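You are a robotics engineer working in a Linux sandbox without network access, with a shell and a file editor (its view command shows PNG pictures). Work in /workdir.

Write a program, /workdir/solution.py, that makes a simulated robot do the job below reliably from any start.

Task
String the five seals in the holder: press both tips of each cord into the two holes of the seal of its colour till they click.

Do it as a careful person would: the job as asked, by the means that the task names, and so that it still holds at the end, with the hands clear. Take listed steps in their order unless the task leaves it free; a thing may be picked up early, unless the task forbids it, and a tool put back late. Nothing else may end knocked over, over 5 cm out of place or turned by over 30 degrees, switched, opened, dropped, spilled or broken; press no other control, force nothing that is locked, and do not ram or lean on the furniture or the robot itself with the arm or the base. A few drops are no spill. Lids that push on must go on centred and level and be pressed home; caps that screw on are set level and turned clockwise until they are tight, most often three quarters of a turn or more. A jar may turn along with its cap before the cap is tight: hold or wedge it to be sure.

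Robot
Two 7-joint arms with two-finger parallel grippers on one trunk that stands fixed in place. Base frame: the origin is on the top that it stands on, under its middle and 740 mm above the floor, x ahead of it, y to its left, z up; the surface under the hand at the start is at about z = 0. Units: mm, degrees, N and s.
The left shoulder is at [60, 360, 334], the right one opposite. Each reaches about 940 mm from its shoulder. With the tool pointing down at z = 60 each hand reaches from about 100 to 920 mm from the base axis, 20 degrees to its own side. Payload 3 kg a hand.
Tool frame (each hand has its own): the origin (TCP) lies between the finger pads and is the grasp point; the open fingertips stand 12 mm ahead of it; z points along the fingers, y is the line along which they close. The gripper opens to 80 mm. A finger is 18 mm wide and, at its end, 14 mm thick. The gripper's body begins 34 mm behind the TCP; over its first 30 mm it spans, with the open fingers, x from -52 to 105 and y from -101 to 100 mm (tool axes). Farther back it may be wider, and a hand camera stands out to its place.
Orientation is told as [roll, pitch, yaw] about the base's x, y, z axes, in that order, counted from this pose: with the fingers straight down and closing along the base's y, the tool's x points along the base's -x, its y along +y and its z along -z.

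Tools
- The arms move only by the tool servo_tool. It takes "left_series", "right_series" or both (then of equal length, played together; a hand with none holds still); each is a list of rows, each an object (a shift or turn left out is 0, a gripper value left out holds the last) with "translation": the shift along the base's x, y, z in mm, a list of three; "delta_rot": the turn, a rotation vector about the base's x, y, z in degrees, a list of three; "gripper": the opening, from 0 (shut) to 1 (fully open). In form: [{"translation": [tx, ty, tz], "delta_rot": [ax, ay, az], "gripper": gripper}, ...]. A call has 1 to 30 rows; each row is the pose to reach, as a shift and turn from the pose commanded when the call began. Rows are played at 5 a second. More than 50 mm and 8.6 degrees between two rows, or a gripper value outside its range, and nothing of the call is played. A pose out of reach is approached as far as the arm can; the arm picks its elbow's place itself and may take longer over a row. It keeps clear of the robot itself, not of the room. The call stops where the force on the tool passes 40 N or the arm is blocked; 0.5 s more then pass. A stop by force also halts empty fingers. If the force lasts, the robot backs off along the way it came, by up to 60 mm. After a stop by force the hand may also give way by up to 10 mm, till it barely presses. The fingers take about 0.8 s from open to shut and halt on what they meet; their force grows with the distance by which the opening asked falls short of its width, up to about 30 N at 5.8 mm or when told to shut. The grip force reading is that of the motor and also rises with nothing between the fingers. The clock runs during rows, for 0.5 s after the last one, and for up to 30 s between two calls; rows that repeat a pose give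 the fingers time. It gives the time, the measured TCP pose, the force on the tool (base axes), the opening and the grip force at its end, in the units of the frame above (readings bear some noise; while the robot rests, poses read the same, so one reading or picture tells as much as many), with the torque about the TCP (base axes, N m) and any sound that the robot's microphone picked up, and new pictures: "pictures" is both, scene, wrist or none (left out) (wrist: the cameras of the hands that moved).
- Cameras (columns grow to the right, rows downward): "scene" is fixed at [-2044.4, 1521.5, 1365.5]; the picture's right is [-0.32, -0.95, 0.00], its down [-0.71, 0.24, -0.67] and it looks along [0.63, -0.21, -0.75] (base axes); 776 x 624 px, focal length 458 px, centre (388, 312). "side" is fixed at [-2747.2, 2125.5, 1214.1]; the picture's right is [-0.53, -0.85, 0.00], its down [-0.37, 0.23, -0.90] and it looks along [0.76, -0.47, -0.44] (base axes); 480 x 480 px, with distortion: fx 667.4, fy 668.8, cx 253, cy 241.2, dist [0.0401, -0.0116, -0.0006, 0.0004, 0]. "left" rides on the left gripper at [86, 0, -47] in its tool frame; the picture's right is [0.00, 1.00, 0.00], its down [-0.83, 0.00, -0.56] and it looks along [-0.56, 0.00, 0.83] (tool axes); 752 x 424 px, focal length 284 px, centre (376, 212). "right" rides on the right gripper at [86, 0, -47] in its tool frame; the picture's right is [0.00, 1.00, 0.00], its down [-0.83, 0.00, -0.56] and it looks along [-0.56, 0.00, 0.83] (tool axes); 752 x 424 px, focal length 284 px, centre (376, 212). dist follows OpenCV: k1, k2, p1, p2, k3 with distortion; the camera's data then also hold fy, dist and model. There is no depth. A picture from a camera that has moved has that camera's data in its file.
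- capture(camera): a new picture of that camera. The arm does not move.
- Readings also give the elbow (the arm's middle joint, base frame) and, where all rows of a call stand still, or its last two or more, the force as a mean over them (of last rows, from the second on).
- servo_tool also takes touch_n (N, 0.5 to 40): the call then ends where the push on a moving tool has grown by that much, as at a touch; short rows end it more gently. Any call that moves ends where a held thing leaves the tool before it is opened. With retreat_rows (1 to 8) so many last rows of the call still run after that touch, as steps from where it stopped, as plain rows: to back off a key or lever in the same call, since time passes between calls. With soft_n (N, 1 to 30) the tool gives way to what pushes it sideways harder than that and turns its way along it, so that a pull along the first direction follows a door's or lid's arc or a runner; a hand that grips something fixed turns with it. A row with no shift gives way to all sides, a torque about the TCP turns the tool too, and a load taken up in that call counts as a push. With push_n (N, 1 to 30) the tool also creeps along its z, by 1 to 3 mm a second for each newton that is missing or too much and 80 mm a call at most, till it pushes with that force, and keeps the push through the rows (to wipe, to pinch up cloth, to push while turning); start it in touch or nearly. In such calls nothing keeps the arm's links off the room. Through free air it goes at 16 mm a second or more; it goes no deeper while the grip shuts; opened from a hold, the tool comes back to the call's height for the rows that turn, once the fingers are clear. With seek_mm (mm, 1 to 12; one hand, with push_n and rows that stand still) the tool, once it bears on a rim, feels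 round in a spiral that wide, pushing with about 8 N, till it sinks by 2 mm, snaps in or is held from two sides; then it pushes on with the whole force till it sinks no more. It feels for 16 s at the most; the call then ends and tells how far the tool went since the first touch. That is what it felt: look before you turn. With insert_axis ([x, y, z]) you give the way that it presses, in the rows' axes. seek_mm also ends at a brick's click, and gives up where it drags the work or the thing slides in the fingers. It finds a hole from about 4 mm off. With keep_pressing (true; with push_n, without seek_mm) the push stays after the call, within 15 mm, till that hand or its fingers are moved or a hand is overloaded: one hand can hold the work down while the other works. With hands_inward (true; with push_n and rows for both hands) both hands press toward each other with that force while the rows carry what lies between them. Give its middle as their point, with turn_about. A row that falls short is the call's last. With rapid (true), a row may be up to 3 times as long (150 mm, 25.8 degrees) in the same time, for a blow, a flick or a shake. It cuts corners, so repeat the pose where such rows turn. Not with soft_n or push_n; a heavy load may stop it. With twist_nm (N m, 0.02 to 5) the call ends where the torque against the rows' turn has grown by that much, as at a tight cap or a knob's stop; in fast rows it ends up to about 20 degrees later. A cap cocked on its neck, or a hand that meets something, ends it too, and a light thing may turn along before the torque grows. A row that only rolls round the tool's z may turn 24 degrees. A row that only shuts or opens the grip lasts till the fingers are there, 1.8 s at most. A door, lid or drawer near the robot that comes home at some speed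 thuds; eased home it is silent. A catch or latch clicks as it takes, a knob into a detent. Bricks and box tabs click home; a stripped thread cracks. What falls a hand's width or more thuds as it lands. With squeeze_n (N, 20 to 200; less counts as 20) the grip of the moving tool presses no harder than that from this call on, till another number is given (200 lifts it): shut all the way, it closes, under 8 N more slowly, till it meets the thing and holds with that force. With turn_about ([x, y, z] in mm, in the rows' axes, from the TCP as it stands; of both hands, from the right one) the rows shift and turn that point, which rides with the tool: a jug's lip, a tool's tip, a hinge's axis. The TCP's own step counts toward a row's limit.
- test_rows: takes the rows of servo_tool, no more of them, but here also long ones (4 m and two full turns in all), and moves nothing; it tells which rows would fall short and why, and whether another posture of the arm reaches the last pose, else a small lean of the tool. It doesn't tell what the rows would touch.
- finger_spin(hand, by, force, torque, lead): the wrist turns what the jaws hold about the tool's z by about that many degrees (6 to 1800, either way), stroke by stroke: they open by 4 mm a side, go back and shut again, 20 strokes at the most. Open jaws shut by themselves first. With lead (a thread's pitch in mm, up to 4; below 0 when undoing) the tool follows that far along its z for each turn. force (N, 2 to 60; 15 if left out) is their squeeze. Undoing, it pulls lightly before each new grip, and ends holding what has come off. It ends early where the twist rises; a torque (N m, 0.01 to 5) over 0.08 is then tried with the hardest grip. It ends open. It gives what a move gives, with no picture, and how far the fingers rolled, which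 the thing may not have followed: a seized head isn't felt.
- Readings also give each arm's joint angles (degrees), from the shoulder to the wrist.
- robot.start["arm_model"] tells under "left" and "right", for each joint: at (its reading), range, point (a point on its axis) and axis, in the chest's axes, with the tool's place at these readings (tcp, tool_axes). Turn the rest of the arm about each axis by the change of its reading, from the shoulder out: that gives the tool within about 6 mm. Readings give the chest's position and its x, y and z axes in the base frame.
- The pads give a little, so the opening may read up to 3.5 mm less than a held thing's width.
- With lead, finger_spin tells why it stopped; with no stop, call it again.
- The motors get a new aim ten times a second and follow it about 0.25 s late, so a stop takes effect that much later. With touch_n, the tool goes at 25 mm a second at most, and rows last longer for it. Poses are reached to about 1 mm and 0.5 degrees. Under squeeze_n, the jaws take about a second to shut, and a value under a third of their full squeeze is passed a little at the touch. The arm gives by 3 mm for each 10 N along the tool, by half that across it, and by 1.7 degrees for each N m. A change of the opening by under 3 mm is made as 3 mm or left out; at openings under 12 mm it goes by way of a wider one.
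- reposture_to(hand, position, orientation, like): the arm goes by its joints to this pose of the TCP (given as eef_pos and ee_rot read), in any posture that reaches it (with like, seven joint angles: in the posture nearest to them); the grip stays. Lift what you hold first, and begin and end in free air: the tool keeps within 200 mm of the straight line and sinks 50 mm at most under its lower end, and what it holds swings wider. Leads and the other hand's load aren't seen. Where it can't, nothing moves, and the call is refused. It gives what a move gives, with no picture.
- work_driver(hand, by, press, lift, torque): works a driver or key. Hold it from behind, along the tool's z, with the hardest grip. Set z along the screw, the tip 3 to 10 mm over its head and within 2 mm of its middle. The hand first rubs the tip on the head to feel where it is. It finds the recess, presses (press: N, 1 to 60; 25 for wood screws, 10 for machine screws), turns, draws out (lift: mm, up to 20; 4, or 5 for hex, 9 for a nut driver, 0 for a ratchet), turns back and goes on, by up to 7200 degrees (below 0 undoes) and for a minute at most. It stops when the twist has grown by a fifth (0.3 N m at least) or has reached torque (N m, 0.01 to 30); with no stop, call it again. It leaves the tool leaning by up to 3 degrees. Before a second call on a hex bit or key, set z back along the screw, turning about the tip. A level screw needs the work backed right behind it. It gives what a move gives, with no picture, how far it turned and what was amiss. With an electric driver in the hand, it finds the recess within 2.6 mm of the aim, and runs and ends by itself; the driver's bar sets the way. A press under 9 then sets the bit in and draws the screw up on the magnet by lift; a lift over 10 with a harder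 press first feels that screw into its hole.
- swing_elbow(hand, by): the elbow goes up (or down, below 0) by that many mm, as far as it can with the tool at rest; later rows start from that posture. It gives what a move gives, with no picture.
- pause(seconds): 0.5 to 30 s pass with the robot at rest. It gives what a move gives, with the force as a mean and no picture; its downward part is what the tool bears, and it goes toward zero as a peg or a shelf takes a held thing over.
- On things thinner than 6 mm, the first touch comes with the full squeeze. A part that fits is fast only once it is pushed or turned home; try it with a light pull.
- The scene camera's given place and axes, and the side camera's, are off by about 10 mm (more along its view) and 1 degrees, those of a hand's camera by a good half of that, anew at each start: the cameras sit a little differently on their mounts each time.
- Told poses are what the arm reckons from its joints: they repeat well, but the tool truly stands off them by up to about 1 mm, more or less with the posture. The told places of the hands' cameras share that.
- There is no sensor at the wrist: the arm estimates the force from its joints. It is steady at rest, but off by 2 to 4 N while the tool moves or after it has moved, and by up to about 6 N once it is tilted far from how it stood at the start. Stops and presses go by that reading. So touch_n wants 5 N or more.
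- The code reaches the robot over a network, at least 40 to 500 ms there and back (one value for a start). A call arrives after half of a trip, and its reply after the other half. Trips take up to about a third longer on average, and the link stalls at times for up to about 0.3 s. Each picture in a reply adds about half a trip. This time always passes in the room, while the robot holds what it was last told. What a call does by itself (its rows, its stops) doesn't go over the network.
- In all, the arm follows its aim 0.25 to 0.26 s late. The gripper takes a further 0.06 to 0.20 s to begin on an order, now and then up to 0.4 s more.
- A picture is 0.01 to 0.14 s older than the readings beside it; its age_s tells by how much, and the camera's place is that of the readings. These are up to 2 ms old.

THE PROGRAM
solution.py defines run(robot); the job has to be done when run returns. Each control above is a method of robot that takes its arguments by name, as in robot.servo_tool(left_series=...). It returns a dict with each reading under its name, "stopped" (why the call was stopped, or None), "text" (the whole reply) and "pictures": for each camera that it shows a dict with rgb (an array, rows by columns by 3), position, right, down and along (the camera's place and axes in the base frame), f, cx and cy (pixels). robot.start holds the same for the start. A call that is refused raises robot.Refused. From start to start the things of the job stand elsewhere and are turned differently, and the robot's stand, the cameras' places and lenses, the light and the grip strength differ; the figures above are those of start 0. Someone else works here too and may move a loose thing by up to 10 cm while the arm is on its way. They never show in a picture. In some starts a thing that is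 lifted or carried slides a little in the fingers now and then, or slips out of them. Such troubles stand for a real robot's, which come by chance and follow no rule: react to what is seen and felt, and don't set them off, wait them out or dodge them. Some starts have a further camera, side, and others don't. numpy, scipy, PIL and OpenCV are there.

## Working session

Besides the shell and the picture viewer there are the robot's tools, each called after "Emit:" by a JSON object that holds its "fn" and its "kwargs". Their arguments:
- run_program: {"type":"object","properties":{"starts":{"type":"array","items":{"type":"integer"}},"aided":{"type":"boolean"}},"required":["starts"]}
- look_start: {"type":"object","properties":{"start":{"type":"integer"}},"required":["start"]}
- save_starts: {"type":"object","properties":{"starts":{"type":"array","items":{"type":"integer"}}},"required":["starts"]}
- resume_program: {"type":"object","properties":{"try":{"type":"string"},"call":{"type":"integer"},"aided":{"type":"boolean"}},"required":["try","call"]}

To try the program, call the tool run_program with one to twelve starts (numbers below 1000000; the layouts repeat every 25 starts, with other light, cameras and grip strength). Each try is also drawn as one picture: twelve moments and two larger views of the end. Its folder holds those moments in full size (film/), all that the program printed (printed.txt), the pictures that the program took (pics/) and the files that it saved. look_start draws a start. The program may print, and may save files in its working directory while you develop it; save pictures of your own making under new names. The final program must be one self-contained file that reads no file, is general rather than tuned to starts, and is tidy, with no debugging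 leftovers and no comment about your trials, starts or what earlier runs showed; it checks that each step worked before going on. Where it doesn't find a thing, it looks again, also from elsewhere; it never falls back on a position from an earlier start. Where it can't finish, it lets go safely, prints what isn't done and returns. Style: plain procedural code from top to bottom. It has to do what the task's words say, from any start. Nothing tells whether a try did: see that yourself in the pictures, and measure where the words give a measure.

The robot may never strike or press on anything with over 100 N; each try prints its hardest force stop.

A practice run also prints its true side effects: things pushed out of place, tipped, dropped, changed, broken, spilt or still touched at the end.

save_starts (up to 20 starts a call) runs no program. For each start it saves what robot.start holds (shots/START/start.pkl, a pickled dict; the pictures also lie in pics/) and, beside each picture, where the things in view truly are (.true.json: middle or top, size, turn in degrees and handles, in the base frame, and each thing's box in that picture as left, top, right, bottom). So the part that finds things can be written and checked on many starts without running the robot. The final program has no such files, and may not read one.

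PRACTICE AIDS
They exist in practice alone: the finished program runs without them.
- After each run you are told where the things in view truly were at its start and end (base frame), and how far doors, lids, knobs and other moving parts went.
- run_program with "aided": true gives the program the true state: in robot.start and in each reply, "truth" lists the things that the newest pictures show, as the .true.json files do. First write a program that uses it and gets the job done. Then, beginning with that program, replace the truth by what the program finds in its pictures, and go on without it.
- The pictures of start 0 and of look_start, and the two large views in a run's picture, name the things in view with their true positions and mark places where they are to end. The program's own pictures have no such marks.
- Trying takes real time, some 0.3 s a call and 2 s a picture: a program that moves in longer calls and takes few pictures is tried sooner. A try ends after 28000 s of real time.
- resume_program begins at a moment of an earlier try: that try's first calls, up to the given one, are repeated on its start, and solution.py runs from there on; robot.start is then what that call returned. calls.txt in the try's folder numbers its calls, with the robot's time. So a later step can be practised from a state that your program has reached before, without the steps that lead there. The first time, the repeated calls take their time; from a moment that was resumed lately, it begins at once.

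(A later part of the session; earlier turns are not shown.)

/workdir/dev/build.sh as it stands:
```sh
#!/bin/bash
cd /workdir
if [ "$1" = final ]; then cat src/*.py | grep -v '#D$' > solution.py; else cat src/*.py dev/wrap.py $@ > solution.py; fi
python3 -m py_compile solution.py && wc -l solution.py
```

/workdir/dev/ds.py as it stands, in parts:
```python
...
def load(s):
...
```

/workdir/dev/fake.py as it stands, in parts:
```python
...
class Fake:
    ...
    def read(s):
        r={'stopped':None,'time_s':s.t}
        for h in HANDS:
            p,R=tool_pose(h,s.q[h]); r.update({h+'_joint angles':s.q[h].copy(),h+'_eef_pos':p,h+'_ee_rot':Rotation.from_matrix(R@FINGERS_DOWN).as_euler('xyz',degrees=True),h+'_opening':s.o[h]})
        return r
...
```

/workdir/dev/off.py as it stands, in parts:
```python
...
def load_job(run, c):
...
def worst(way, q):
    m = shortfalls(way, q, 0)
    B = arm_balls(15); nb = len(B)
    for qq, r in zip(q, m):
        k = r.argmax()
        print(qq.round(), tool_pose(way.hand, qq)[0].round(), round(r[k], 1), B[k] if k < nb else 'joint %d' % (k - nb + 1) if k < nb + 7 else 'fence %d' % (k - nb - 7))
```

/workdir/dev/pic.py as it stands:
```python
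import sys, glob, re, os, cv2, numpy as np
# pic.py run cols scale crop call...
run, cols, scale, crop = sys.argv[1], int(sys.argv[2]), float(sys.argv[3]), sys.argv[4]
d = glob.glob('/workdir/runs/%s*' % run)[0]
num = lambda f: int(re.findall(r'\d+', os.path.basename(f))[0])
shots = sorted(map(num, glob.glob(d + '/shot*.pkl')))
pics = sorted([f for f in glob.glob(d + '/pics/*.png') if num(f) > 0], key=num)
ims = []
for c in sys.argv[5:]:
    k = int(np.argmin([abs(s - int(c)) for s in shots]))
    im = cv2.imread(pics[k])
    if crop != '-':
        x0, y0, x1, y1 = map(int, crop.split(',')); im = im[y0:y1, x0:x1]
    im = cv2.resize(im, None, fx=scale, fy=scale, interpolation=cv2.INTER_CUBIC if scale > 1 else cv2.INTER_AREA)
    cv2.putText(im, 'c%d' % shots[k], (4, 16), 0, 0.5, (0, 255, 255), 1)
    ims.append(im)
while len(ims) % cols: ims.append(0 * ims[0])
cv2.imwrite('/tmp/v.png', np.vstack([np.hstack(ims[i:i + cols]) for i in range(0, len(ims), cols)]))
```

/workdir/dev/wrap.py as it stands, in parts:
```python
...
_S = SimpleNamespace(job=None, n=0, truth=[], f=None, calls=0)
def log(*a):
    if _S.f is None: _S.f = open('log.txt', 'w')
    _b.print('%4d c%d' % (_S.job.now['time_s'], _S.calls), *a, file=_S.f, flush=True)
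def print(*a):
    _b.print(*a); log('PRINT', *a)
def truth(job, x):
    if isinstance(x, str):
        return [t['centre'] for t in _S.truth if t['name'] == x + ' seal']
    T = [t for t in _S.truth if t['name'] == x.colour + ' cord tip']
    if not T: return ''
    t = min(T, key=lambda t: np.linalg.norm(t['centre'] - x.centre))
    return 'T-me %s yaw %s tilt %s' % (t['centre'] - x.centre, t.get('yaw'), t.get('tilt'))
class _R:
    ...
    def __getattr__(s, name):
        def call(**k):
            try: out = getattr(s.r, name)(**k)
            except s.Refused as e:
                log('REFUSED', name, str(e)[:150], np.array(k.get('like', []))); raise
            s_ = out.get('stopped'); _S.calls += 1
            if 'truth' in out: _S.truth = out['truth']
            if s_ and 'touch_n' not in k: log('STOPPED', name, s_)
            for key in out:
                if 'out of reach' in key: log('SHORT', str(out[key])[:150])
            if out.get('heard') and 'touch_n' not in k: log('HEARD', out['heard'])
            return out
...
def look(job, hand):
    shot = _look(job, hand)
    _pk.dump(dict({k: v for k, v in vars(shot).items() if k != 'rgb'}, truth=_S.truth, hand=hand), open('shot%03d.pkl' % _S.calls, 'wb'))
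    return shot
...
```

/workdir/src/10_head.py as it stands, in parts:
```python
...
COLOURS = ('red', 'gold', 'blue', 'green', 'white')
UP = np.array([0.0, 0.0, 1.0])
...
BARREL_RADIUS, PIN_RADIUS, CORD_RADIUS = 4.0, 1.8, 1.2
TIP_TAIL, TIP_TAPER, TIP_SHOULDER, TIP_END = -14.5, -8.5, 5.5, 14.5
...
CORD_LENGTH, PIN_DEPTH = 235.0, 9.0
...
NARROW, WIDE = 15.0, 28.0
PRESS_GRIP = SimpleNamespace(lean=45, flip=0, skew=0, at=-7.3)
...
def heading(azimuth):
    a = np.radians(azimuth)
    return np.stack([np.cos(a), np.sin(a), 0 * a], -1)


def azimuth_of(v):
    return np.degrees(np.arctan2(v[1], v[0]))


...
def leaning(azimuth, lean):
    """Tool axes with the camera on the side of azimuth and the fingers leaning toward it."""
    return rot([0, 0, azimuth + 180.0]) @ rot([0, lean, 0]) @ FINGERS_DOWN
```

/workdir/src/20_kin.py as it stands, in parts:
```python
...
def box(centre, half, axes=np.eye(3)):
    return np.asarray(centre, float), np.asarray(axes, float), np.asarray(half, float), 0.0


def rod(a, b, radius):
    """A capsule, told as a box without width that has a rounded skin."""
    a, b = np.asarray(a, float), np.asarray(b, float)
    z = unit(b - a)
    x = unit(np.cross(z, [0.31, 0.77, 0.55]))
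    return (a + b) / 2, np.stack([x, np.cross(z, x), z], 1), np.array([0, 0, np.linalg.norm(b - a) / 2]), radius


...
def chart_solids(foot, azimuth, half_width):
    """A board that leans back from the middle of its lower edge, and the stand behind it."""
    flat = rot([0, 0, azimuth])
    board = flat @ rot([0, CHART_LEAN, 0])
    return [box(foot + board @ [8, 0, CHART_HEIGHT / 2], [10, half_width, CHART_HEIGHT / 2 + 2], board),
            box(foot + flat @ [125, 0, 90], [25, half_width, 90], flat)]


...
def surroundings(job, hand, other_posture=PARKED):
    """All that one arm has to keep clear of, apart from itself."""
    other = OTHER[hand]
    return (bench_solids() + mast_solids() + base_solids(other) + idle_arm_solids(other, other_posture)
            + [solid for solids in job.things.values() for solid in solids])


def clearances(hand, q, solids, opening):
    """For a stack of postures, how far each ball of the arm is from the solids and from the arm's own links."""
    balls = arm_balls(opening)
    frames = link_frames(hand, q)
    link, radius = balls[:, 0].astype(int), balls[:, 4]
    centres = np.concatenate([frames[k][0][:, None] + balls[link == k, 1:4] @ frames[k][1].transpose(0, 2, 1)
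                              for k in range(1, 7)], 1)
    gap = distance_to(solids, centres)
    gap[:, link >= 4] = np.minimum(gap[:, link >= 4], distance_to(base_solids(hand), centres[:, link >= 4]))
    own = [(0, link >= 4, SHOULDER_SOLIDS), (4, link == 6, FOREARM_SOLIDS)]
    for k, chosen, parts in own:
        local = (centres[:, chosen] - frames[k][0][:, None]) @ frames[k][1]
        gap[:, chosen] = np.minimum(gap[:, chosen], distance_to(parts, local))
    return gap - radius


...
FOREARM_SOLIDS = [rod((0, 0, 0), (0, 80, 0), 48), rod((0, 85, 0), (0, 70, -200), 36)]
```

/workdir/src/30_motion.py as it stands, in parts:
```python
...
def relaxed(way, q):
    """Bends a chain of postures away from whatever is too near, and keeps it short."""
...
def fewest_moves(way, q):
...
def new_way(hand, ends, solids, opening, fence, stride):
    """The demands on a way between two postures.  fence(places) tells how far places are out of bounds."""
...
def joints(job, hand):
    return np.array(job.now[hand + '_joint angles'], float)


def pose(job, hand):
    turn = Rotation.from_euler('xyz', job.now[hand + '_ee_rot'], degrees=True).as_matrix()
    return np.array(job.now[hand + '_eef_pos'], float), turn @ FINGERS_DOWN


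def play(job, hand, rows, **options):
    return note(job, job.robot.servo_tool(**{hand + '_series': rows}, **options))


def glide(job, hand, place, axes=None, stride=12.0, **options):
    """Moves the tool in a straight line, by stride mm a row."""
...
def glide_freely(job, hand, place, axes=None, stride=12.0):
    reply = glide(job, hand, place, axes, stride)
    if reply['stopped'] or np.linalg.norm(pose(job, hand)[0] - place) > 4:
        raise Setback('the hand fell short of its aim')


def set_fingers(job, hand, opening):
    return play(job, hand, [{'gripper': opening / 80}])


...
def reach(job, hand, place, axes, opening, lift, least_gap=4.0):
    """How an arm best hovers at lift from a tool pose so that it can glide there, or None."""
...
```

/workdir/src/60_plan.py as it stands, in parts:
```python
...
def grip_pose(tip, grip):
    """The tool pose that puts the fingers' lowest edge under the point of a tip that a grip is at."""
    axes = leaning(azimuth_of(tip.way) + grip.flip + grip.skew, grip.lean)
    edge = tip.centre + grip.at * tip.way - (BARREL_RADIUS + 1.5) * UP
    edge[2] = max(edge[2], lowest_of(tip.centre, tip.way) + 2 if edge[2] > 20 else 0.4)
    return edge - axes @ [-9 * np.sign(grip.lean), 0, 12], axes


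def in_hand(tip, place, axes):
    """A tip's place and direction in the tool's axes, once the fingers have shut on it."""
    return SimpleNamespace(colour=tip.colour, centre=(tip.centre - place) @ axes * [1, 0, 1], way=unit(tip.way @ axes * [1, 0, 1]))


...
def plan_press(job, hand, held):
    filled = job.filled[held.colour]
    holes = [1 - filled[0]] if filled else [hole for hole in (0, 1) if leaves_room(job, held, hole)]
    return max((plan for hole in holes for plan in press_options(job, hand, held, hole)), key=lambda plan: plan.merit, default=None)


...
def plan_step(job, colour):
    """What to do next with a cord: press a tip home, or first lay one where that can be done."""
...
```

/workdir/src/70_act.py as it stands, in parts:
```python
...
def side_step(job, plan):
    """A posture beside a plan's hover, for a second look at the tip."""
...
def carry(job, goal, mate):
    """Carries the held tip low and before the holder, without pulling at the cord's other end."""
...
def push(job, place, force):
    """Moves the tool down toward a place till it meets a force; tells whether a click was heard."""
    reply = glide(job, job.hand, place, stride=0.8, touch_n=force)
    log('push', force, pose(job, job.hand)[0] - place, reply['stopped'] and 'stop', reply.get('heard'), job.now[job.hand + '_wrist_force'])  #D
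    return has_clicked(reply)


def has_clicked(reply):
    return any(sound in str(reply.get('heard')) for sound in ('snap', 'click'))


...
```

```bash
cd /workdir && cat > /tmp/a.py <<'E'
exec(open('/workdir/dev/off.py').read())
import time
job = load_job('012_start109', 88)
step = plan_step(job, 'gold')
p = step.pick
held = in_hand(p.tip, p.place, p.axes)
pr = plan_press(job, p.hand, held)
mate = step.mate
anchor = mate.centre + TIP_TAIL * mate.way
def fence(place):
    span = np.linalg.norm(place - anchor, axis=1)
    return np.stack([50 - place[:, 2], place[:, 2] - 190, (place - job.holder) @ job.back + 25, span - CORD_LENGTH + 40], 1)
way = new_way(p.hand, np.array([p.hover, pr.hover]), surroundings(job, p.hand), 7, fence, 70)
q = np.linspace(p.hover, pr.hover, 24)
t=time.time(); q = relaxed(way, q); print(time.time()-t)
worst(way, q)
print(fewest_moves(way, q))
job = load_job('012_start114', 39)
step = plan_step(job, 'red')
p = step.pick
a, b = joints(job, p.hand), side_step(job, p)
way = new_way(p.hand, np.array([a, b]), surroundings(job, p.hand), 15, off_the_bench, 120)
q = relaxed(way, np.linspace(a, b, 24))
worst(way, q[10:])
print(fewest_moves(way, q))
E
python3 /tmp/a.py
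```

```text
0.041945695877075195
[ 55.  23.  12. 138.  48.  52.  26.] [126.  53.  60.] -10.2 fence 0
[ 54.  24.  15. 136.  43.  54.  18.] [119.  52.  61.] -10.5 fence 0
[ 52.  25.  17. 135.  37.  55.  11.] [114.  50.  61.] -11.0 fence 0
[ 51.  26.  19. 134.  32.  57.   3.] [110.  48.  62.] -11.8 fence 0
[ 49.  26.  21. 132.  27.  59.  -4.] [108.  46.  63.] -12.9 fence 0
[ 48.  27.  23. 131.  21.  60. -12.] [107.  45.  64.] -14.3 fence 0
[ 47.  28.  26. 130.  16.  62. -19.] [109.  44.  66.] -14.0 [ 6.   0.  14.5  2.  12. ]
[ 45.  29.  28. 128.  11.  64. -26.] [112.  44.  68.] -12.4 [   6.    0.   50. -130.   27.]
[ 44.  30.  30. 127.   6.  66. -34.] [115.  41.  69.] -8.8 [   6.    0.   50. -130.   27.]
[ 42.  31.  32. 126.   1.  68. -44.] [117.  36.  69.] -4.2 [   6.    0.   70. -127.   23.]
[ 41.  32.  35. 126.  -4.  70. -57.] [117.  31.  70.] -0.1 [   6.    0.   70. -127.   23.]
[ 40.  33.  37. 125.  -9.  73. -74.] [119.  28.  71.] 2.4 [   6.    0.   70. -127.   23.]
[ 38.  35.  40. 124. -14.  75. -92.] [123.  25.  72.] 3.1 [   6.    0.   50. -130.   27.]
[  37.   36.   42.  123.  -19.   77. -110.] [128.  24.  74.] 0.2 [   6.    0.   50. -130.   27.]
[  35.   37.   44.  123.  -23.   79. -123.] [135.  25.  76.] -4.6 [   6.    0.   50. -130.   27.]
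[  34.   39.   47.  122.  -28.   82. -131.] [143.  28.  78.] -8.9 [   6.    0.   50. -130.   27.]
[  33.   40.   49.  121.  -33.   84. -139.] [153.  32.  82.] -13.1 [   6.    0.   50. -130.   27.]
[  31.   41.   51.  120.  -38.   86. -147.] [164.  38.  86.] -17.4 [   6.    0.   50. -130.   27.]
[  30.   42.   54.  119.  -42.   88. -154.] [176.  45.  91.] -19.7 [  6.   0. -83. -52.  22.]
[  28.   44.   56.  118.  -47.   91. -162.] [189.  53.  97.] -20.8 [  6.   0. -83. -52.  22.]
[  27.   45.   58.  117.  -52.   93. -169.] [203.  63. 104.] -23.1 [   6.  -26.    0. -120.   22.]
[  25.   46.   61.  117.  -57.   95. -177.] [218.  73. 112.] -21.8 [  5. -86.   0. -38.  50.]
[  24.   47.   63.  116.  -62.   97. -185.] [234.  84. 122.] -20.3 fence 2
[  22.   48.   65.  115.  -66.  100. -193.] [250.  96. 134.] -4.0 fence 2
None
[ 65.   6. -15. 142. -50.  35. -34.] [400. -14. 164.] -8.7 [   6.    0.   50. -130.   27.]
[ 67.   6. -16. 143. -58.  31. -44.] [393.  -4. 158.] -4.3 [   6.    0.   70. -127.   23.]
[ 69.   7. -18. 144. -65.  27. -57.] [382.   5. 150.] -0.3 [   6.    0.   70. -127.   23.]
[ 70.   7. -19. 145. -73.  23. -73.] [367.  13. 142.] 2.3 [   6.    0.   70. -127.   23.]
[ 72.   8. -20. 146. -80.  19. -91.] [348.  17. 133.] 3.1 [   6.    0.   50. -130.   27.]
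[  74.    8.  -22.  147.  -88.   15. -108.] [327.  19. 124.] 0.6 [   6.    0.   50. -130.   27.]
[  76.    9.  -23.  148.  -95.   11. -121.] [303.  16. 114.] -4.0 [   6.    0.   50. -130.   27.]
[  77.    9.  -24.  148. -103.    7. -130.] [278.   9. 104.] -8.0 [   6.    0.   50. -130.   27.]
[  79.   10.  -25.  149. -110.    3. -137.] [253.  -3.  95.] -11.6 [   6.    0.   50. -130.   27.]
[  80.   11.  -27.  150. -118.   -1. -143.] [233. -22.  85.] -14.0 [ 6.   0.  14.5  2.  12. ]
[  82.   12.  -28.  151. -125.   -4. -149.] [215. -47.  75.] -16.9 fence 0
[  83.   13.  -30.  152. -133.   -8. -155.] [199. -76.  68.] -10.0 fence 0
[  85.   14.  -32.  153. -140.  -12. -161.] [ 185. -107.   64.] -5.9 fence 0
[  86.   15.  -33.  154. -148.  -16. -168.] [ 174. -141.   62.] -4.0 fence 0
None
```

```bash
cd /workdir && python3 - <<'E'
import re
def sub(f, a, b):
    s = open(f).read(); assert s.count(a) == 1, (f, a, s.count(a)); open(f, 'w').write(s.replace(a, b))
sub('src/20_kin.py', "(4, link == 6, FOREARM_SOLIDS)]", "(4, (link == 6) & (balls[:, 3] > -100), FOREARM_SOLIDS)]")
sub('dev/wrap.py', "log('REFUSED', name, str(e)[:150], np.array(k.get('like', []))); raise", "log('REFUSED', name, str(e)[:30], k.get('hand'), joints(_S.job, k.get('hand', 'left')).round().tolist(), np.round(k.get('like', [])).tolist()); raise")
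sub('dev/wrap.py', "if out.get('heard') and 'touch_n' not in k:", "if out.get('heard'):")
sub('dev/wrap.py', "truth=_S.truth, hand=hand)", "truth=_S.truth, hand=hand, q=joints(job, hand), held=job.held)")
sub('dev/wrap.py', "    _b.print(*a); log('PRINT', *a)", "    log('PRINT', *a)\n    if not a[0].startswith('Trying'): _b.print(*a)")
E
cat > dev/sub.py <<'E'
def sub(f, a, b):
    f = '/workdir/' + f
    s = open(f).read(); assert s.count(a) == 1, (f, a, s.count(a)); open(f, 'w').write(s.replace(a, b))
def redef(f, name, text):
    import re
    f = '/workdir/' + f
    s = open(f).read()
    m = re.search(r'^def %s\(.*?(?=^\n\n|\Z)' % name, s, re.S | re.M)
    assert m, name
    end = m.end() + (2 if not text else 0)
    open(f, 'w').write(s[:m.start()] + text.lstrip('\n') + s[end:])
E
cat > dev/exp2.py <<'E'

class Done(Exception): pass
_S.presses = 0
def press_home(job, mate):
    hand, held = job.hand, job.held
    look(job, hand)
    plan = plan_press(job, hand, held)
    log('press', plan.hole, round(azimuth_of(plan.axes[:, 0])), round(plan.merit))
    carry(job, plan.hover, mate)
    shot = look(job, hand)
    hole = job.holes[held.colour][plan.hole]
    mouth = hole - plan.axes @ (held.centre + TIP_END * held.way)
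    glide_freely(job, hand, mouth + 25 * UP, plan.axes)
    look(job, hand)
    glide_freely(job, hand, mouth + 3 * UP, plan.axes, stride=6)
    look(job, hand)
    log('above', hole, truth(job, SimpleNamespace(colour=held.colour, centre=hole + 17.5 * UP)), truth(job, held.colour), job.now[hand + '_wrist_force'])
    _S.presses += 1
    clicked = False
    if _S.presses % 2:
        r = play(job, hand, [{'translation': [0, 0, -k]} for k in (1, 2, 3, 4)])
        for k in range(16):
            r = play(job, hand, [{'translation': [0, 0, -1.5]}])
            log(' step', pose(job, hand)[0] - mouth, r[hand + '_wrist_force'], r.get('heard'))
            clicked |= has_clicked(r)
            if clicked or r[hand + '_wrist_force'][2] > 31: break
    else:
        push(job, mouth - 4 * UP, 8)
        r = play(job, hand, [{}] * 8, push_n=28, insert_axis=[0, 0, -1])
        log(' pushn', pose(job, hand)[0] - mouth, r[hand + '_wrist_force'], r.get('heard'), r['stopped'])
        clicked = has_clicked(r)
    look(job, hand)
    log('in', truth(job, SimpleNamespace(colour=held.colour, centre=hole + 5.5 * UP)), [(t['centre'], t.get('tilt')) for t in _S.truth if t['name'] == held.colour + ' seal'])
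    set_fingers(job, hand, NARROW)
    job.held = None
    job.filled[held.colour].append(plan.hole)
    job.things['standing tips'].append(rod(hole, hole + 17 * UP, BARREL_RADIUS + 0.5))
    glide(job, hand, pose(job, hand)[0] - 12 * plan.axes[:, 2] + 14 * UP, stride=6)
    glide_freely(job, hand, plan.place + plan.lift)
    look(job, hand)
    if _S.presses == 4 or not clicked:
        for c in COLOURS: job.setbacks[c] = 99
MOST_STEPS = 12
E
dev/build.sh dev/exp2.py
```

```text
1447 solution.py
```

Emit:
{"fn": "run_program", "kwargs": {"starts": [109,110,114,103], "aided": true}}

```text
start 109: the program ran to its end; ended at 477 s after 335 calls; force stops 1, the hardest at 62 N; side effects: none; picture: runs/013_start109/film.png
truly, at the start (base frame, mm): seal chart middle [489.0, -19.0, 89.0], turned -86.0 degrees; box of seals middle [516.0, 600.0, 50.0], turned -85.0 degrees; green cord cone middle [556.0, -470.0, 84.0], turned -90.0 degrees; white seal middle [271.0, -130.0, 31.0], turned -90.0 degrees; green seal middle [271.0, -50.0, 31.0], turned -90.0 degrees
truly, at the end (base frame, mm): red cord middle [129.0, -63.0, 2.0]; red cord tip middle [196.0, -39.0, 4.0], turned -86.0 degrees; red cord tip middle [199.0, -78.0, 4.0], turned -86.0 degrees; gold cord middle [240.0, 93.0, 34.0]; gold cord tip middle [271.0, 121.0, 60.0], turned 19.0 degrees; blue cord middle [252.0, 27.0, 57.0]; green cord middle [200.0, 24.0, 6.0]; green cord tip middle [191.0, 117.0, 4.0], turned -34.0 degrees; green cord tip middle [201.0, -6.0, 5.0], turned -115.0 degrees; white cord middle [136.0, 11.0, 2.0]; white cord tip middle [201.0, 40.0, 4.0], turned -83.0 degrees; white cord tip middle [207.0, 3.0, 4.0], turned -84.0 degrees; green cord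 cone middle [556.0, -470.0, 84.0], turned -90.0 degrees; white cord cone middle [506.0, -590.0, 84.0], turned -90.0 degrees; box of seals middle [516.0, 600.0, 50.0], turned -85.0 degrees
Not strung: red (2 of 2 tips), green (2 of 2 tips), white (2 of 2 tips)

start 110: the program ran to its end; ended at 604 s after 341 calls; force stops 3, the hardest at 57 N; side effects: none; picture: runs/013_start110/film.png
truly, at the start (base frame, mm): seal chart middle [459.0, -83.0, 89.0], turned -66.0 degrees; box of seals middle [516.0, 600.0, 50.0], turned -85.0 degrees; white seal middle [271.0, -130.0, 31.0], turned -90.0 degrees; green seal middle [271.0, -50.0, 31.0], turned -90.0 degrees; blue seal middle [271.0, 30.0, 31.0], turned -90.0 degrees; gold seal middle [271.0, 110.0, 31.0], turned -90.0 degrees
truly, at the end (base frame, mm): red cord middle [95.0, -73.0, 2.0]; red cord tip middle [159.0, -45.0, 4.0], turned -73.0 degrees; red cord tip middle [132.0, -107.0, 4.0], turned 170.0 degrees; gold cord middle [122.0, 85.0, 3.0]; gold cord tip middle [119.0, 43.0, 4.0], turned 77.0 degrees; gold cord tip middle [152.0, 150.0, 4.0], turned -73.0 degrees; blue cord middle [246.0, -44.0, 30.0]; blue cord tip middle [271.0, 20.0, 60.0], turned 19.0 degrees; blue cord tip middle [228.0, -152.0, 4.0], turned 171.0 degrees; green cord middle [113.0, 102.0, 2.0]; green cord tip middle [180.0, 125.0, 4.0], turned -87.0 degrees; green cord tip middle [182.0, 86.0, 4.0], turned -87.0 degrees; white cord middle [220.0, -108.0, 29.0]; white cord tip middle [153.0, -153.0, 4.0], turned 3.0 degrees; white cord tip middle [270.0, -140.0, 61.0], turned 99.0 degrees; green cord cone middle [556.0, -470.0, 84.0], turned -90.0 degrees
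Not strung: red (2 of 2 tips), gold (2 of 2 tips), blue (1 of 2 tips), green (2 of 2 tips), white (1 of 2 tips)

start 114: the program ran to its end; ended at 429 s after 292 calls; force stops 2, the hardest at 54 N; side effects: none; picture: runs/013_start114/film.png
truly, at the start (base frame, mm): red cord middle [113.0, -181.0, 2.0]; gold cord middle [131.0, 181.0, 2.0]; blue cord middle [43.0, -219.0, 2.0]; green cord middle [120.0, 31.0, 2.0]; white cord middle [122.0, -66.0, 2.0]; seal chart middle [537.0, -70.0, 89.0], turned -92.0 degrees; gold seal middle [271.0, 10.0, 31.0], turned -90.0 degrees; blue seal middle [271.0, -70.0, 31.0], turned -90.0 degrees; red seal middle [271.0, 90.0, 31.0], turned -90.0 degrees; green seal middle [271.0, -150.0, 31.0], turned -90.0 degrees; white seal middle [271.0, -230.0, 31.0], turned -90.0 degrees; green cord cone middle [556.0, -570.0, 84.0], turned -90.0 degrees; white cord cone middle [506.0, -690.0, 84.0], turned -90.0 degrees
truly, at the end (base frame, mm): red cord middle [252.0, 118.0, 56.0]; red cord tip middle [271.0, 79.0, 60.0], turned 21.0 degrees; gold cord middle [131.0, 181.0, 2.0]; gold cord tip middle [181.0, 129.0, 4.0], turned -121.0 degrees; blue cord middle [112.0, -148.0, 2.0]; blue cord tip middle [190.0, -121.0, 4.0], turned -168.0 degrees; green cord middle [175.0, -154.0, 8.0]; green cord tip middle [244.0, -195.0, 4.0], turned -175.0 degrees; green cord tip middle [117.0, -78.0, 5.0], turned -119.0 degrees; white cord middle [124.0, -62.0, 2.0]; white cord tip middle [188.0, -40.0, 4.0], turned -84.0 degrees; white cord tip middle [194.0, -76.0, 4.0], turned -109.0 degrees; green cord cone middle [556.0, -570.0, 84.0], turned -90.0 degrees; box of seals middle [516.0, 500.0, 50.0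], turned -85.0 degrees; white cord cone middle [506.0, -690.0, 84.0], turned -90.0 degrees; white seal middle [271.0, -230.0, 31.0], turned -90.0 degrees
Not strung: gold (2 of 2 tips), blue (2 of 2 tips), green (1 of 2 tips), white (2 of 2 tips)

start 103: the program ran to its end; ended at 467 s after 337 calls; force stops 0; side effects: none; picture: runs/013_start103/film.png
truly, at the start (base frame, mm): red cord middle [132.0, -40.0, 2.0]; gold cord middle [47.0, 220.0, 2.0]; blue cord middle [70.0, -163.0, 2.0]; green cord middle [151.0, 143.0, 2.0]; white cord middle [95.0, 63.0, 2.0]; seal chart middle [443.0, 132.0, 89.0], turned -84.0 degrees; red seal middle [271.0, 190.0, 31.0], turned -90.0 degrees; green seal middle [271.0, -50.0, 31.0], turned -90.0 degrees; white seal middle [271.0, -130.0, 31.0], turned -90.0 degrees; gold seal middle [271.0, 110.0, 31.0], turned -90.0 degrees; blue seal middle [271.0, 30.0, 31.0], turned -90.0 degrees; box of seals middle [516.0, 600.0, 50.0], turned -85.0 degrees
truly, at the end (base frame, mm): red cord middle [168.0, 109.0, 3.0]; red cord tip middle [136.0, 166.0, 4.0], turned 35.0 degrees; red cord tip middle [112.0, 143.0, 4.0], turned -95.0 degrees; gold cord middle [237.0, 117.0, 63.0]; gold cord tip middle [271.0, 121.0, 60.0], turned 155.0 degrees; blue cord middle [70.0, -163.0, 2.0]; blue cord tip middle [134.0, -133.0, 4.0], turned -81.0 degrees; green cord middle [148.0, 19.0, 6.0]; green cord tip middle [132.0, 11.0, 5.0], turned 138.0 degrees; white cord middle [95.0, 63.0, 2.0]; white cord tip middle [166.0, 69.0, 4.0], turned -101.0 degrees; white cord tip middle [158.0, 31.0, 4.0], turned -101.0 degrees; green cord cone middle [556.0, -470.0, 84.0], turned -90.0 degrees; white cord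 cone middle [506.0, -590.0, 84.0], turned -90.0 degrees; box of seals middle [516.0, 600.0, 50.0], turned -85.0 degrees; seal chart middle [443.0, 132.0, 89.0], turned -84.0 degrees
Not strung: red (2 of 2 tips), blue (2 of 2 tips), green (2 of 2 tips), white (2 of 2 tips)
```

```bash
cd /workdir && grep -v -E "survey|choices|mount|chart| fit |gripped" runs/013_start109/log.txt | cut -c1-190 | head -75; grep -h -E "STOPPED|REFUSED|PRINT|SHORT|pushn" runs/013_start1{10,14,03}/log.txt | cut -c1-200
```

```text
  51 c35 STEP blue move right [ 169.  -151.2    4. ] (-15, 180, 0, -2.0) 0.0
  74 c47 lay [118.8  59.3   4. ] -180 1.0 False
  96 c61 STEP blue move right [ 173. -114.    4.] (40, 0, 25, -2.0) 0.0
 111 c72 lay [131.9  29.3   4. ] -180 2.8 False
 125 c82 STEP blue press right [115.5  70.    4. ] (45, 0, 0, -7.3) 0.5
 138 c94 press 0 132 42
 154 c106 above [271.   19.4  53.9] T-me [ 1.  -1.4  0.6] yaw -118.0 tilt 1 [[271.0, 30.0, 31.0]] [-2.1, 1.0, 1.0]
 157 c108  step [-0.2 -0.  -0.9] [-2.8, 1.3, 3.7] None
 158 c109  step [ 0.   0.2 -2.2] [-2.8, 0.9, 6.8] None
 158 c110  step [-0.1  0.5 -2.6] [-2.9, 0.0, 9.7] None
 159 c111  step [ 0.   0.5 -3.9] [-3.6, -0.9, 12.6] None
 160 c112  step [ 0.1  0.7 -4.2] [-3.4, -1.3, 14.4] None
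 161 c113  step [-0.1  0.9 -4.8] [-3.3, -2.7, 18.0] None
 162 c114  step [ 0.   1.2 -5.5] [-3.8, -2.9, 20.4] None
 163 c115  step [-0.4  1.1 -7.3] [-3.4, -0.2, 17.3] None
 163 c116 HEARD snap
 164 c116  step [-0.3  1.2 -8.9] [-4.7, -2.0, 18.4] snap
 165 c118 in T-me [0.  0.6 0.6] yaw -118.0 tilt 2 [([271.0, 30.0, 31.0], 0)]
 180 c127 STEP blue move right [141.   16.5   4. ] (-15, 180, 0, -2.0) 0.0
 197 c138 lay [118.7  89.3   4. ] -180 2.6 False
 213 c148 STEP blue press right [118.  89.   4.] (45, 0, 0, -7.3) 0.1
 227 c160 press 1 132 42
 243 c172 above [270.9  40.4  53.9] T-me [ 1.1 -0.4  0.6] yaw -115.0 tilt 2 [[271.0, 30.0, 31.0]] [-3.3, 2.0, 0.7]
 246 c173 push 8 [0.2 0.3 1.6] None None [-3.7, 0.9, 6.7]
 246 c174 HEARD snap
 248 c174  pushn [ -0.6   1.7 -10.7] [-3.6, -0.9, 26.0] snap None
 249 c176 in T-me [0.1 0.6 0.6] yaw -116.0 tilt 0 [([271.0, 30.0, 31.0], 0)]
 264 c185 STEP gold move right [182. 211.   4.] (0, 180, 0, -2.0) 0.0
 282 c195 lay [131.7 109.2   4. ] -180 0.2 False
 301 c207 STEP gold move right [180. 171.   4.] (20, 0, 0, -2.0) 0.0
 315 c217 lay [118.9  59.1   4. ] -180 0.9 False
 330 c227 STEP gold press right [132.  99.   4.] (45, 0, 0, -7.3) 0.0
 343 c239 press 0 132 41
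 359 c251 above [270.7  99.2  53.9] T-me [ 0.3 -0.2  0.6] yaw 155.0 tilt 1 [[271.0, 110.0, 31.0]] [-2.4, 1.1, 1.1]
 362 c253  step [-0.3  0.6 -1.3] [-3.7, 1.0, 4.7] None
 362 c254  step [-0.3  0.7 -1.8] [-3.5, 0.0, 6.3] None
 363 c255  step [-0.3  0.5 -2.5] [-3.9, -0.8, 9.0] None
 364 c256  step [-0.5  0.7 -3.3] [-3.5, -1.5, 11.0] None
 365 c257  step [-0.1  0.8 -3.8] [-3.7, -1.3, 13.9] None
 366 c258  step [-0.4  0.9 -4.3] [-2.6, -1.4, 17.1] None
 367 c259  step [-0.   1.2 -5. ] [-4.3, -2.4, 19.9] None
 368 c260  step [-0.3  1.3 -7.1] [-2.9, -0.2, 17.1] None
 368 c261 HEARD snap
 368 c261  step [-0.1  1.3 -8.3] [-3.2, -0.3, 17.6] snap
 370 c263 in T-me [0.3 0.8 1.6] yaw 155.0 tilt 1 [([271.0, 110.0, 31.0], 0)]
 384 c272 STEP gold press right [118.  62.   4.] (45, 0, 0, -7.3) 0.0
 401 c285 press 1 132 41
 404 c287 STOPPED reposture_to stopped (right hand): the force on the tool passed its limit at 62 N (the readings are from after the stop); the commanded pose is now the measured one
 406 c287 PRINT Trying again: the arm was stopped on its way.
 406 c287 lay [131.6 139.2   4. ] -180 0.6 False
 421 c297 STEP gold press right [131. 139.   4.] (45, 0, 0, -7.3) 0.0
 435 c309 press 1 132 41
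 437 c311 HEARD pop
 450 c321 above [270.7 120.2  53.9] T-me [ 1.3 -0.2 -0.4] yaw 20.0 tilt 1 [[271.0, 110.0, 31.0]] [-1.7, 1.8, 0.7]
 453 c322 push 8 [0.3 0.4 2.4] stop None [-2.4, 1.6, 0.9]
 453 c323 HEARD snap
 456 c323  pushn [-0.6  1.8 -9.8] [-3.3, -2.0, 24.5] snap None
 457 c325 in T-me [0.3 0.8 0.6] yaw 19.0 tilt 0 [([271.0, 111.0, 31.0], 0)]
 476 c335 PRINT Not strung: red (2 of 2 tips), green (2 of 2 tips), white (2 of 2 tips)
 289 c168 STOPPED reposture_to stopped (right hand): the force on the tool passed its limit at 54 N (the readings are from after the stop); the commanded pose is now the measured one
 291 c168 PRINT Trying again: the arm was stopped on its way.
 331 c193 STOPPED reposture_to stopped (right hand): the force on the tool passed its limit at 57 N (the readings are from after the stop); the commanded pose is now the measured one
 333 c193 PRINT Trying again: the arm was stopped on its way.
 372 c217 STOPPED reposture_to stopped (right hand): the force on the tool passed its limit at 57 N (the readings are from after the stop); the commanded pose is now the measured one
 374 c217 PRINT Trying again: the arm was stopped on its way.
 418 c240 REFUSED reposture_to it found no way there; nothing right [65.0, 12.0, -32.0, 162.0, -144.0, -10.0, -12.0] [59.0, 11.0, -2.0, 155.0, -75.0, 7.0, 40.0]
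 418 c240 PRINT Trying again: the arm found no way to its next posture.
 418 c240 REFUSED reposture_to it found no way there; nothing right [65.0, 12.0, -32.0, 162.0, -144.0, -10.0, -12.0] [45.0, 8.0, 6.0, 160.0, -125.0, 9.0, -70.0]
 523 c298  pushn [ 0.1  0.8 -9.4] [-3.0, -8.9, 27.5] snap None
 596 c335 PRINT Trying again: there is no room to look at the tip.
 603 c339 PRINT Not strung: red (2 of 2 tips), gold (2 of 2 tips), blue (1 of 2 tips), green (2 of 2 tips), white (1 of 2 tips)
 220 c148 STOPPED reposture_to stopped (right hand): the force on the tool passed its limit at 54 N (the readings are from after the stop); the commanded pose is now the measured one
 222 c148 PRINT Trying again: the arm was stopped on its way.
 274 c185  pushn [ -0.6   2.5 -14.1] [2.4, -5.2, 23.9] snap None
 349 c230 REFUSED reposture_to it found no way there; nothing right [66.0, 11.0, -10.0, 158.0, -69.0, 3.0, 38.0] [76.0, 11.0, -22.0, 160.0, -134.0, -8.0, 10.0]
 349 c230 PRINT Trying again: the arm found no way to its next posture.
 349 c230 REFUSED reposture_to it found no way there; nothing right [66.0, 11.0, -10.0, 158.0, -69.0, 3.0, 38.0] [84.0, 13.0, -26.0, 158.0, -132.0, -9.0, 28.0]
 401 c273 STOPPED servo_tool stopped in row 1 (right hand): the force on the tool passed its limit at 41 N (the readings are from after the stop); the commanded pose is now the measured one
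 428 c290 PRINT Not strung: gold (2 of 2 tips), blue (2 of 2 tips), green (1 of 2 tips), white (2 of 2 tips)
 126 c86 PRINT Trying again: the green tip cannot be taken as it lies.
 139 c98 PRINT Trying again: the green tip cannot be taken as it lies.
 152 c110 PRINT Trying again: the green tip cannot be taken as it lies.
 359 c264  pushn [ -0.5   1.5 -13. ] [-2.9, -3.2, 24.1] snap None
 467 c337 PRINT Not strung: red (2 of 2 tips), blue (2 of 2 tips), green (2 of 2 tips), white (2 of 2 tips)
```

```bash
cd /workdir && python3 dev/pic.py 013_start109 3 0.65 - 122 127 160 168 181 272 285 317 331 && grep -E "survey" runs/013_start109/log.txt | sed -n '9,10p' | cut -c1-300; sed -n 283,290p runs/013_start109/calls.txt
```

```text
 384 c272 survey 0 {'red': [(198.0, -78.0, 0), (195.0, -39.0, 0)], 'gold': [(118.0, 62.0, 180)], 'green': [(191.0, 117.0, 60), (201.0, -6.0, 180)], 'white': [(201.0, 41.0, 0), (207.0, 4.0, 0)]}
 421 c297 survey 0 {'red': [(198.0, -78.0, 0), (196.0, -39.0, 0)], 'gold': [(131.0, 139.0, 180)], 'green': [(192.0, 117.0, 60), (201.0, -6.0, 180)], 'white': [(201.0, 41.0, 0), (207.0, 3.0, 0)]}
283 400.1 s servo_tool
284 401.2 s pause
285 401.4 s capture
286 404.1 s reposture_to
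287 406.0 s reposture_to
288 408.5 s reposture_to
289 410.4 s reposture_to
290 412.0 s servo_tool
```

View /tmp/v.png

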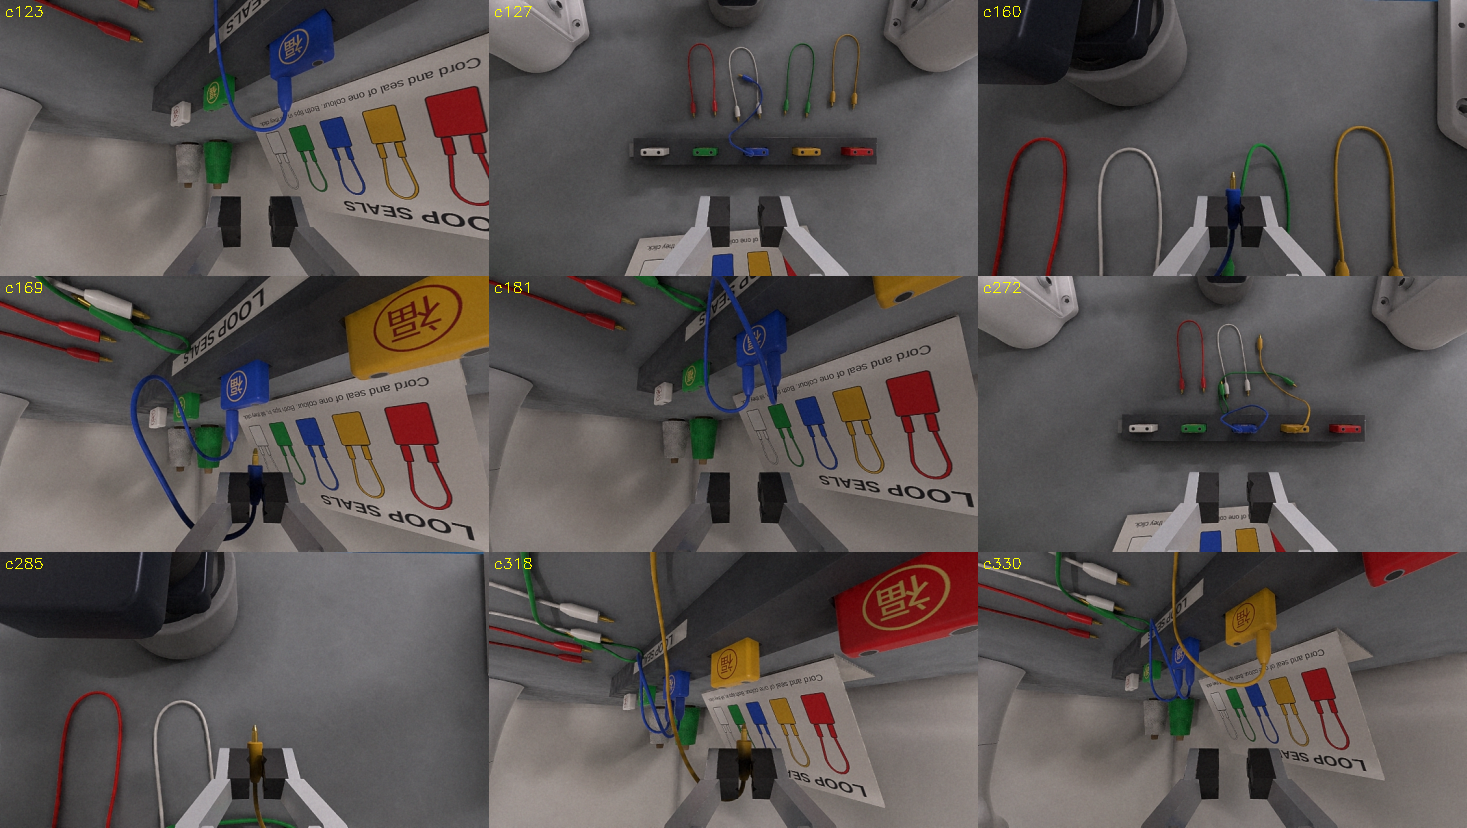

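```bash
cd /workdir; grep -E "STEP|press |above| step|^.{8,12} in " runs/013_start114/log.txt | tail -22 | cut -c1-150; echo; grep -E "STEP|press |above|STOP|lay|^.{8,12} in " runs/013_start110/log.txt | cut -c1-130; grep -h -E "above|^.{8,12} in " runs/013_start103/log.txt | cut -c1-130
```

```text
 291 c196 STEP green move right [189.  51.   4.] (0, 180, 0, -2.0) 0.0
 330 c219 STEP green move right [188.9   9.7   4. ] (0, 180, 0, -2.0) 0.0
 358 c237 STEP green press right [ 134. -156.    4.] (45, 0, 0, -7.3) 0.0
 374 c249 press 0 117 35
 389 c260 above [ 271.6 -159.9   54. ] T-me [ 1.4 -2.1  0.5] yaw 92.0 tilt 1 [[271.0, -150.0, 31.0]] [3.2, -2.5, -1.6]
 392 c262  step [ 0.7  0.4 -0.4] [1.6, -4.7, 8.7] None
 393 c263  step [ 0.7  0.6 -0.4] [1.8, -5.1, 11.9] None
 393 c264  step [ 1.1  1.1 -0.8] [1.7, -3.3, 18.3] None
 394 c265  step [ 1.1  1.6 -1.9] [1.6, -3.2, 18.7] None
 395 c266  step [ 0.9  1.9 -2.9] [1.8, -2.2, 18.5] None
 396 c267  step [ 0.8  1.9 -5. ] [2.1, -1.4, 19.2] None
 397 c268  step [ 0.3  1.8 -5.9] [1.7, -0.9, 18.9] None
 398 c269  step [-0.2  1.9 -7.7] [1.5, -0.4, 20.0] None
 399 c270  step [ 0.6  1.7 -8.7] [0.3, -0.3, 19.4] None
 400 c271  step [-0.2  1.9 -9.1] [0.3, -1.5, 25.9] None
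 401 c272  step [ 0.3  2.  -9.1] [-1.3, -3.2, 30.9] None
 402 c273  step [-0.4  2.3 -8.8] [0.9, -1.5, 1.0] None
 403 c274  step [-0.4  2.4 -9. ] [-0.7, -3.4, 8.1] None
 404 c275  step [-0.5  2.4 -9.1] [-0.9, -4.8, 12.6] None
 405 c276  step [-0.5  2.4 -9.2] [-1.2, -6.4, 21.0] None
 406 c277  step [-0.5  2.4 -9.2] [-1.6, -7.2, 25.1] None
 407 c279 in T-me [0.4 0.9 8.5] yaw 94.0 tilt 7 [([272.0, -150.0, 31.0], 3)]

  57 c33 STEP white move right [168.  54.   4.] (0, 180, 0, -2.0) 0.0
  87 c47 lay [ 132.1 -129.9    4. ] 180 0.2 False
 105 c58 STEP white move right [170.9  11.3   4. ] (20, 0, 0, -2.0) 0.5
 126 c70 lay [ 106.1 -159.9    4. ] 180 2.4 False
 154 c85 STEP white press right [ 104. -161.    4.] (45, 0, 0, -7.3) 0.2
 175 c98 press 0 124 39
 192 c109 above [ 271.1 -140.5   53.9] T-me [-0.1 -0.5  0.6] yaw 100.0 tilt 1 [[271.0, -130.0, 31.0]] [1.7, -0.8, -1.3]
 205 c120 in T-me [-0.1 -0.5  0.6] yaw 100.0 tilt 1 [([271.0, -130.0, 31.0], 0)]
 222 c129 STEP white move right [ 130.  -139.2    4. ] (0, 180, 25, -2.0) 0.0
 245 c142 lay [ 106.1 -129.9    4. ] 180 3.4 False
 265 c153 STEP white press right [ 103. -130.    4.] (45, 0, 0, -7.3) 0.0
 286 c166 press 1 132 41
 289 c168 STOPPED reposture_to stopped (right hand): the force on the tool passed its limit at 54 N (the readings are from after t
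 291 c168 lay [106.1 -99.9   4. ] 180 2.1 False
 308 c178 STEP white press right [106. -99.   4.] (45, 0, 0, -7.3) 0.0
 327 c191 press 1 124 38
 331 c193 STOPPED reposture_to stopped (right hand): the force on the tool passed its limit at 57 N (the readings are from after t
 333 c193 lay [ 106.1 -129.9    4. ] 180 2.8 False
 350 c203 STEP white press right [ 108. -128.    4.] (45, 0, 0, -7.3) 0.0
 369 c215 press 1 132 41
 372 c217 STOPPED reposture_to stopped (right hand): the force on the tool passed its limit at 57 N (the readings are from after t
 374 c217 lay [ 132.1 -159.9    4. ] -130 3.2 False
 391 c228 STEP blue move right [ 205.1 -211.5    4. ] (0, 0, 0, -2.0) 0.1
 418 c240 lay [132.2  50.1   4. ] 180 0.5 False
 418 c240 lay [132.1  20.1   4. ] 155 1.0 False
 435 c249 STEP blue move right [ 198.  -172.5    4. ] (-15, 180, 0, -2.0) 0.0
 455 c260 lay [119.1  -9.9   4. ] 180 0.8 False
 480 c272 STEP blue press right [119. -11.   4.] (45, 0, 0, -7.3) 0.0
 498 c284 press 0 132 42
 517 c296 above [271.1  19.6  53.9] T-me [-1.1  0.4 -0.4] yaw 20.0 tilt 1 [[271.0, 30.0, 31.0]] [1.4, -0.4, 0.8]
 525 c300 in T-me [-0.1  0.4  0.6] yaw 19.0 tilt 0 [([271.0, 30.0, 31.0], 0)]
 542 c309 STEP gold move right [157.  194.7   4. ] (0, 180, 0, -2.0) 0.1
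 568 c321 lay [119.2  50.2   4. ] 180 1.0 False
 592 c334 STEP gold press left [151.8 150.    4. ] (45, 0, 0, -7.3) 0.1
 268 c192 above [270.8  99.8  54. ] T-me [ 0.2  0.2 -0.5] yaw -71.0 tilt 1 [[271.0, 110.0, 31.0]] [-1.4, 0.0, 0.8]
 278 c204 in T-me [0.2 1.2 0.5] yaw -71.0 tilt 4 [([271.0, 111.0, 31.0], 0)]
 354 c262 above [270.8 120.8  54. ] T-me [0.2 0.2 0.5] yaw 155.0 tilt 1 [[271.0, 110.0, 31.0]] [-3.1, 0.4, 0.4]
 360 c266 in T-me [0.2 0.2 0.5] yaw 155.0 tilt 1 [([271.0, 110.0, 31.0], 0)]
```

```bash
cd /workdir && cat > /tmp/a.py <<'E'
exec(open('/workdir/dev/off.py').read())
import json
job = load_job('012_start109', 88)
tip = SimpleNamespace(colour='red', centre=BARREL_RADIUS * UP, way=heading(0))
held = in_hand(tip, *grip_pose(tip, PRESS_GRIP))
L = {}
for s in range(25):
    T = {}
    for f in glob.glob('/workdir/shots/%d/**/*.true.json' % s, recursive=True):
        d = json.load(open(f)); d = d if isinstance(d, list) else d.get('things', d)
        for t in d: T[t['name']] = t
    ch = T.get('seal chart'); 
    ys = [T[c + ' seal']['centre'][1] - 80 * (2 - k) for k, c in enumerate(COLOURS) if c + ' seal' in T]
    if not ch or not ys: print(s, 'n/a'); continue
    az = ch['yaw'] + 90
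    foot = np.array(ch['centre']) * [1, 1, 0] - 68.5 * heading(az)
    L[s] = foot, az, ys[0]
    job.things['chart'] = chart_solids(foot - 4 * heading(az), az, 158)
    job.things['holder'] = [box([271, ys[0], 15], [23, 200, 15])]
    job.things['seals'] = [box([271, ys[0] + 80 * k, 42], [7, 19.5, 12]) for k in range(-2, 3)]
    out = ''
    for k in range(-2, 3):
        y = ys[0] + 80 * k; o = ''
        for hand, sg, ch_ in (('right', -1, 'r'), ('right', 1, 'R'), ('left', 1, 'l'), ('left', -1, 'L')):
            for a in (35, 50, 65):
                axes = leaning(sg * a, -45)
                place = np.array([271, y, 54.]) - axes @ (held.centre + TIP_END * held.way) - PIN_DEPTH * UP
                p = reach(job, hand, place, axes, NARROW, 50 * UP)
                if p:
                    o += ch_
                    if s == 14: print(y, hand, sg * a, p.hover.round())
                    break
        out += '%4d:%-5s' % (y, o)
    print(s, foot[:2].round(), az, out)
pickle.dump(L, open('/workdir/dev/layouts.pkl', 'wb'))
E
python3 /tmp/a.py
```

```text
0 [ 369. -107.] 18.0 -130:rRlL  -50:rL     30:      110:Rl    190:rRlL 
1 [424.  21.] 24.0 -230:rRlL -150:rRlL  -70:rRlL   10:rRlL   90:rRlL 
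2 [390. -22.] 23.0 -230:rRlL -150:rRlL  -70:rRlL   10:rRlL   90:rL   
3 [375. 124.] 6.0 -130:rRlL  -50:rRlL   30:rRlL  110:rRlL  190:rRlL 
4 [464.  36.] -5.0 -180:rRlL -100:rRlL  -20:rRlL   60:rRlL  140:rRlL 
5 [402.  54.] -27.0 -130:rL    -50:rRlL   30:rRlL  110:rRlL  190:rRlL 
6 [374.  81.] -8.0 -180:rRlL -100:rRlL  -20:rRlL   60:rRlL  140:rRlL 
7 [338.  14.] 7.0 -230:rRlL -150:rRlL  -70:rRlL   10:       90:     
8 n/a
9 [421. -24.] 4.0 -130:rRlL  -50:rRlL   30:rRlL  110:rRlL  190:rRlL 
10 [ 396. -111.] 24.0 -130:rRlL  -50:rRlL   30:      110:Rl    190:rRlL 
11 [377.  15.] 14.0 -130:rRlL  -50:rRlL   30:rRlL  110:rRlL  190:R    
12 [411.  97.] -5.0 -130:rRlL  -50:rRlL   30:rRlL  110:rRlL  190:rRlL 
13 [418.  42.] -24.0 -130:rRlL  -50:rRlL   30:rRlL  110:rRlL  190:rRlL 
-230.0 right -35 [ 108.   25.  -93.  159.   54.   78. -178.]
-230.0 right 35 [  33.    5.   -0.  151.   -2.   70. -181.]
-230.0 left 35 [  32.   36.   32.  112.   42.   42. -121.]
-230.0 left -35 [  52.   61.   19.   58.    6.  102. -148.]
-150.0 right -35 [ 114.   -6.  -90.  159.   40.   54. -154.]
-150.0 right 35 [  30.   11.   11.  142.    3.   72. -175.]
-150.0 left 35 [  34.   25.   23.  125.   53.   46. -133.]
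-150.0 left -35 [  41.   46.   25.   87.    3.   90. -151.]
-70.0 right -35 [  51.    5.  -15.  152.   55.   57. -154.]
-70.0 right 35 [  33.   18.   15.  131.    6.   76. -169.]
-70.0 left 35 [  36.   17.   15.  136.   58.   50. -142.]
-70.0 left -35 [  36.   35.   23.  106.    5.   83. -157.]
10.0 right -35 [  44.   11.    2.  143.   59.   54. -148.]
10.0 right 35 [  37.   27.   18.  117.    7.   80. -163.]
10.0 left 35 [  26.   10.   17.  146.   56.   52. -148.]
10.0 left -35 [  32.   25.   22.  121.    5.   78. -163.]
90.0 right -35 [  30.   19.   22.  133.   56.   48. -139.]
90.0 right 35 [  34.   38.   27.  102.    3.   84. -154.]
90.0 left 35 [  20.    4.   13.  154.   51.   56. -154.]
90.0 left -35 [  39.   16.    8.  133.    7.   75. -172.]
14 [469. -69.] -2.0 -230:rRlL -150:rRlL  -70:rRlL   10:rRlL   90:rRlL 
15 [405.  25.] -17.0 -130:rRlL  -50:rRlL   30:rRlL  110:rRlL  190:rRlL 
16 n/a
17 [413. -78.] -20.0 -130:rRlL  -50:rRlL   30:rRlL  110:rRlL  190:rRlL 
18 [409.  -5.] -10.0 -130:rRlL  -50:rRlL   30:rRlL  110:rRlL  190:rRlL 
19 [426. -65.] 14.0 -130:rRlL  -50:rRlL   30:rRlL  110:rRlL  190:rRlL 
20 [418. 105.] -19.0 -130:rRlL  -50:rRlL   30:rRlL  110:rRlL  190:rRlL 
21 [430. 154.] 10.0 -130:rRlL  -50:rRlL   30:rRlL  110:rRlL  190:rRlL 
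22 [363.  51.] -14.0 -130:      -50:       30:rRlL  110:rRlL  190:rRlL 
23 [390.  77.] -26.0  -80:        0:rRlL   80:rRlL  160:rRlL  240:rRlL 
24 [351. -75.] -9.0 -130:Rl    -50:rRlL   30:rRlL  110:rRlL  190:rRlL 
```

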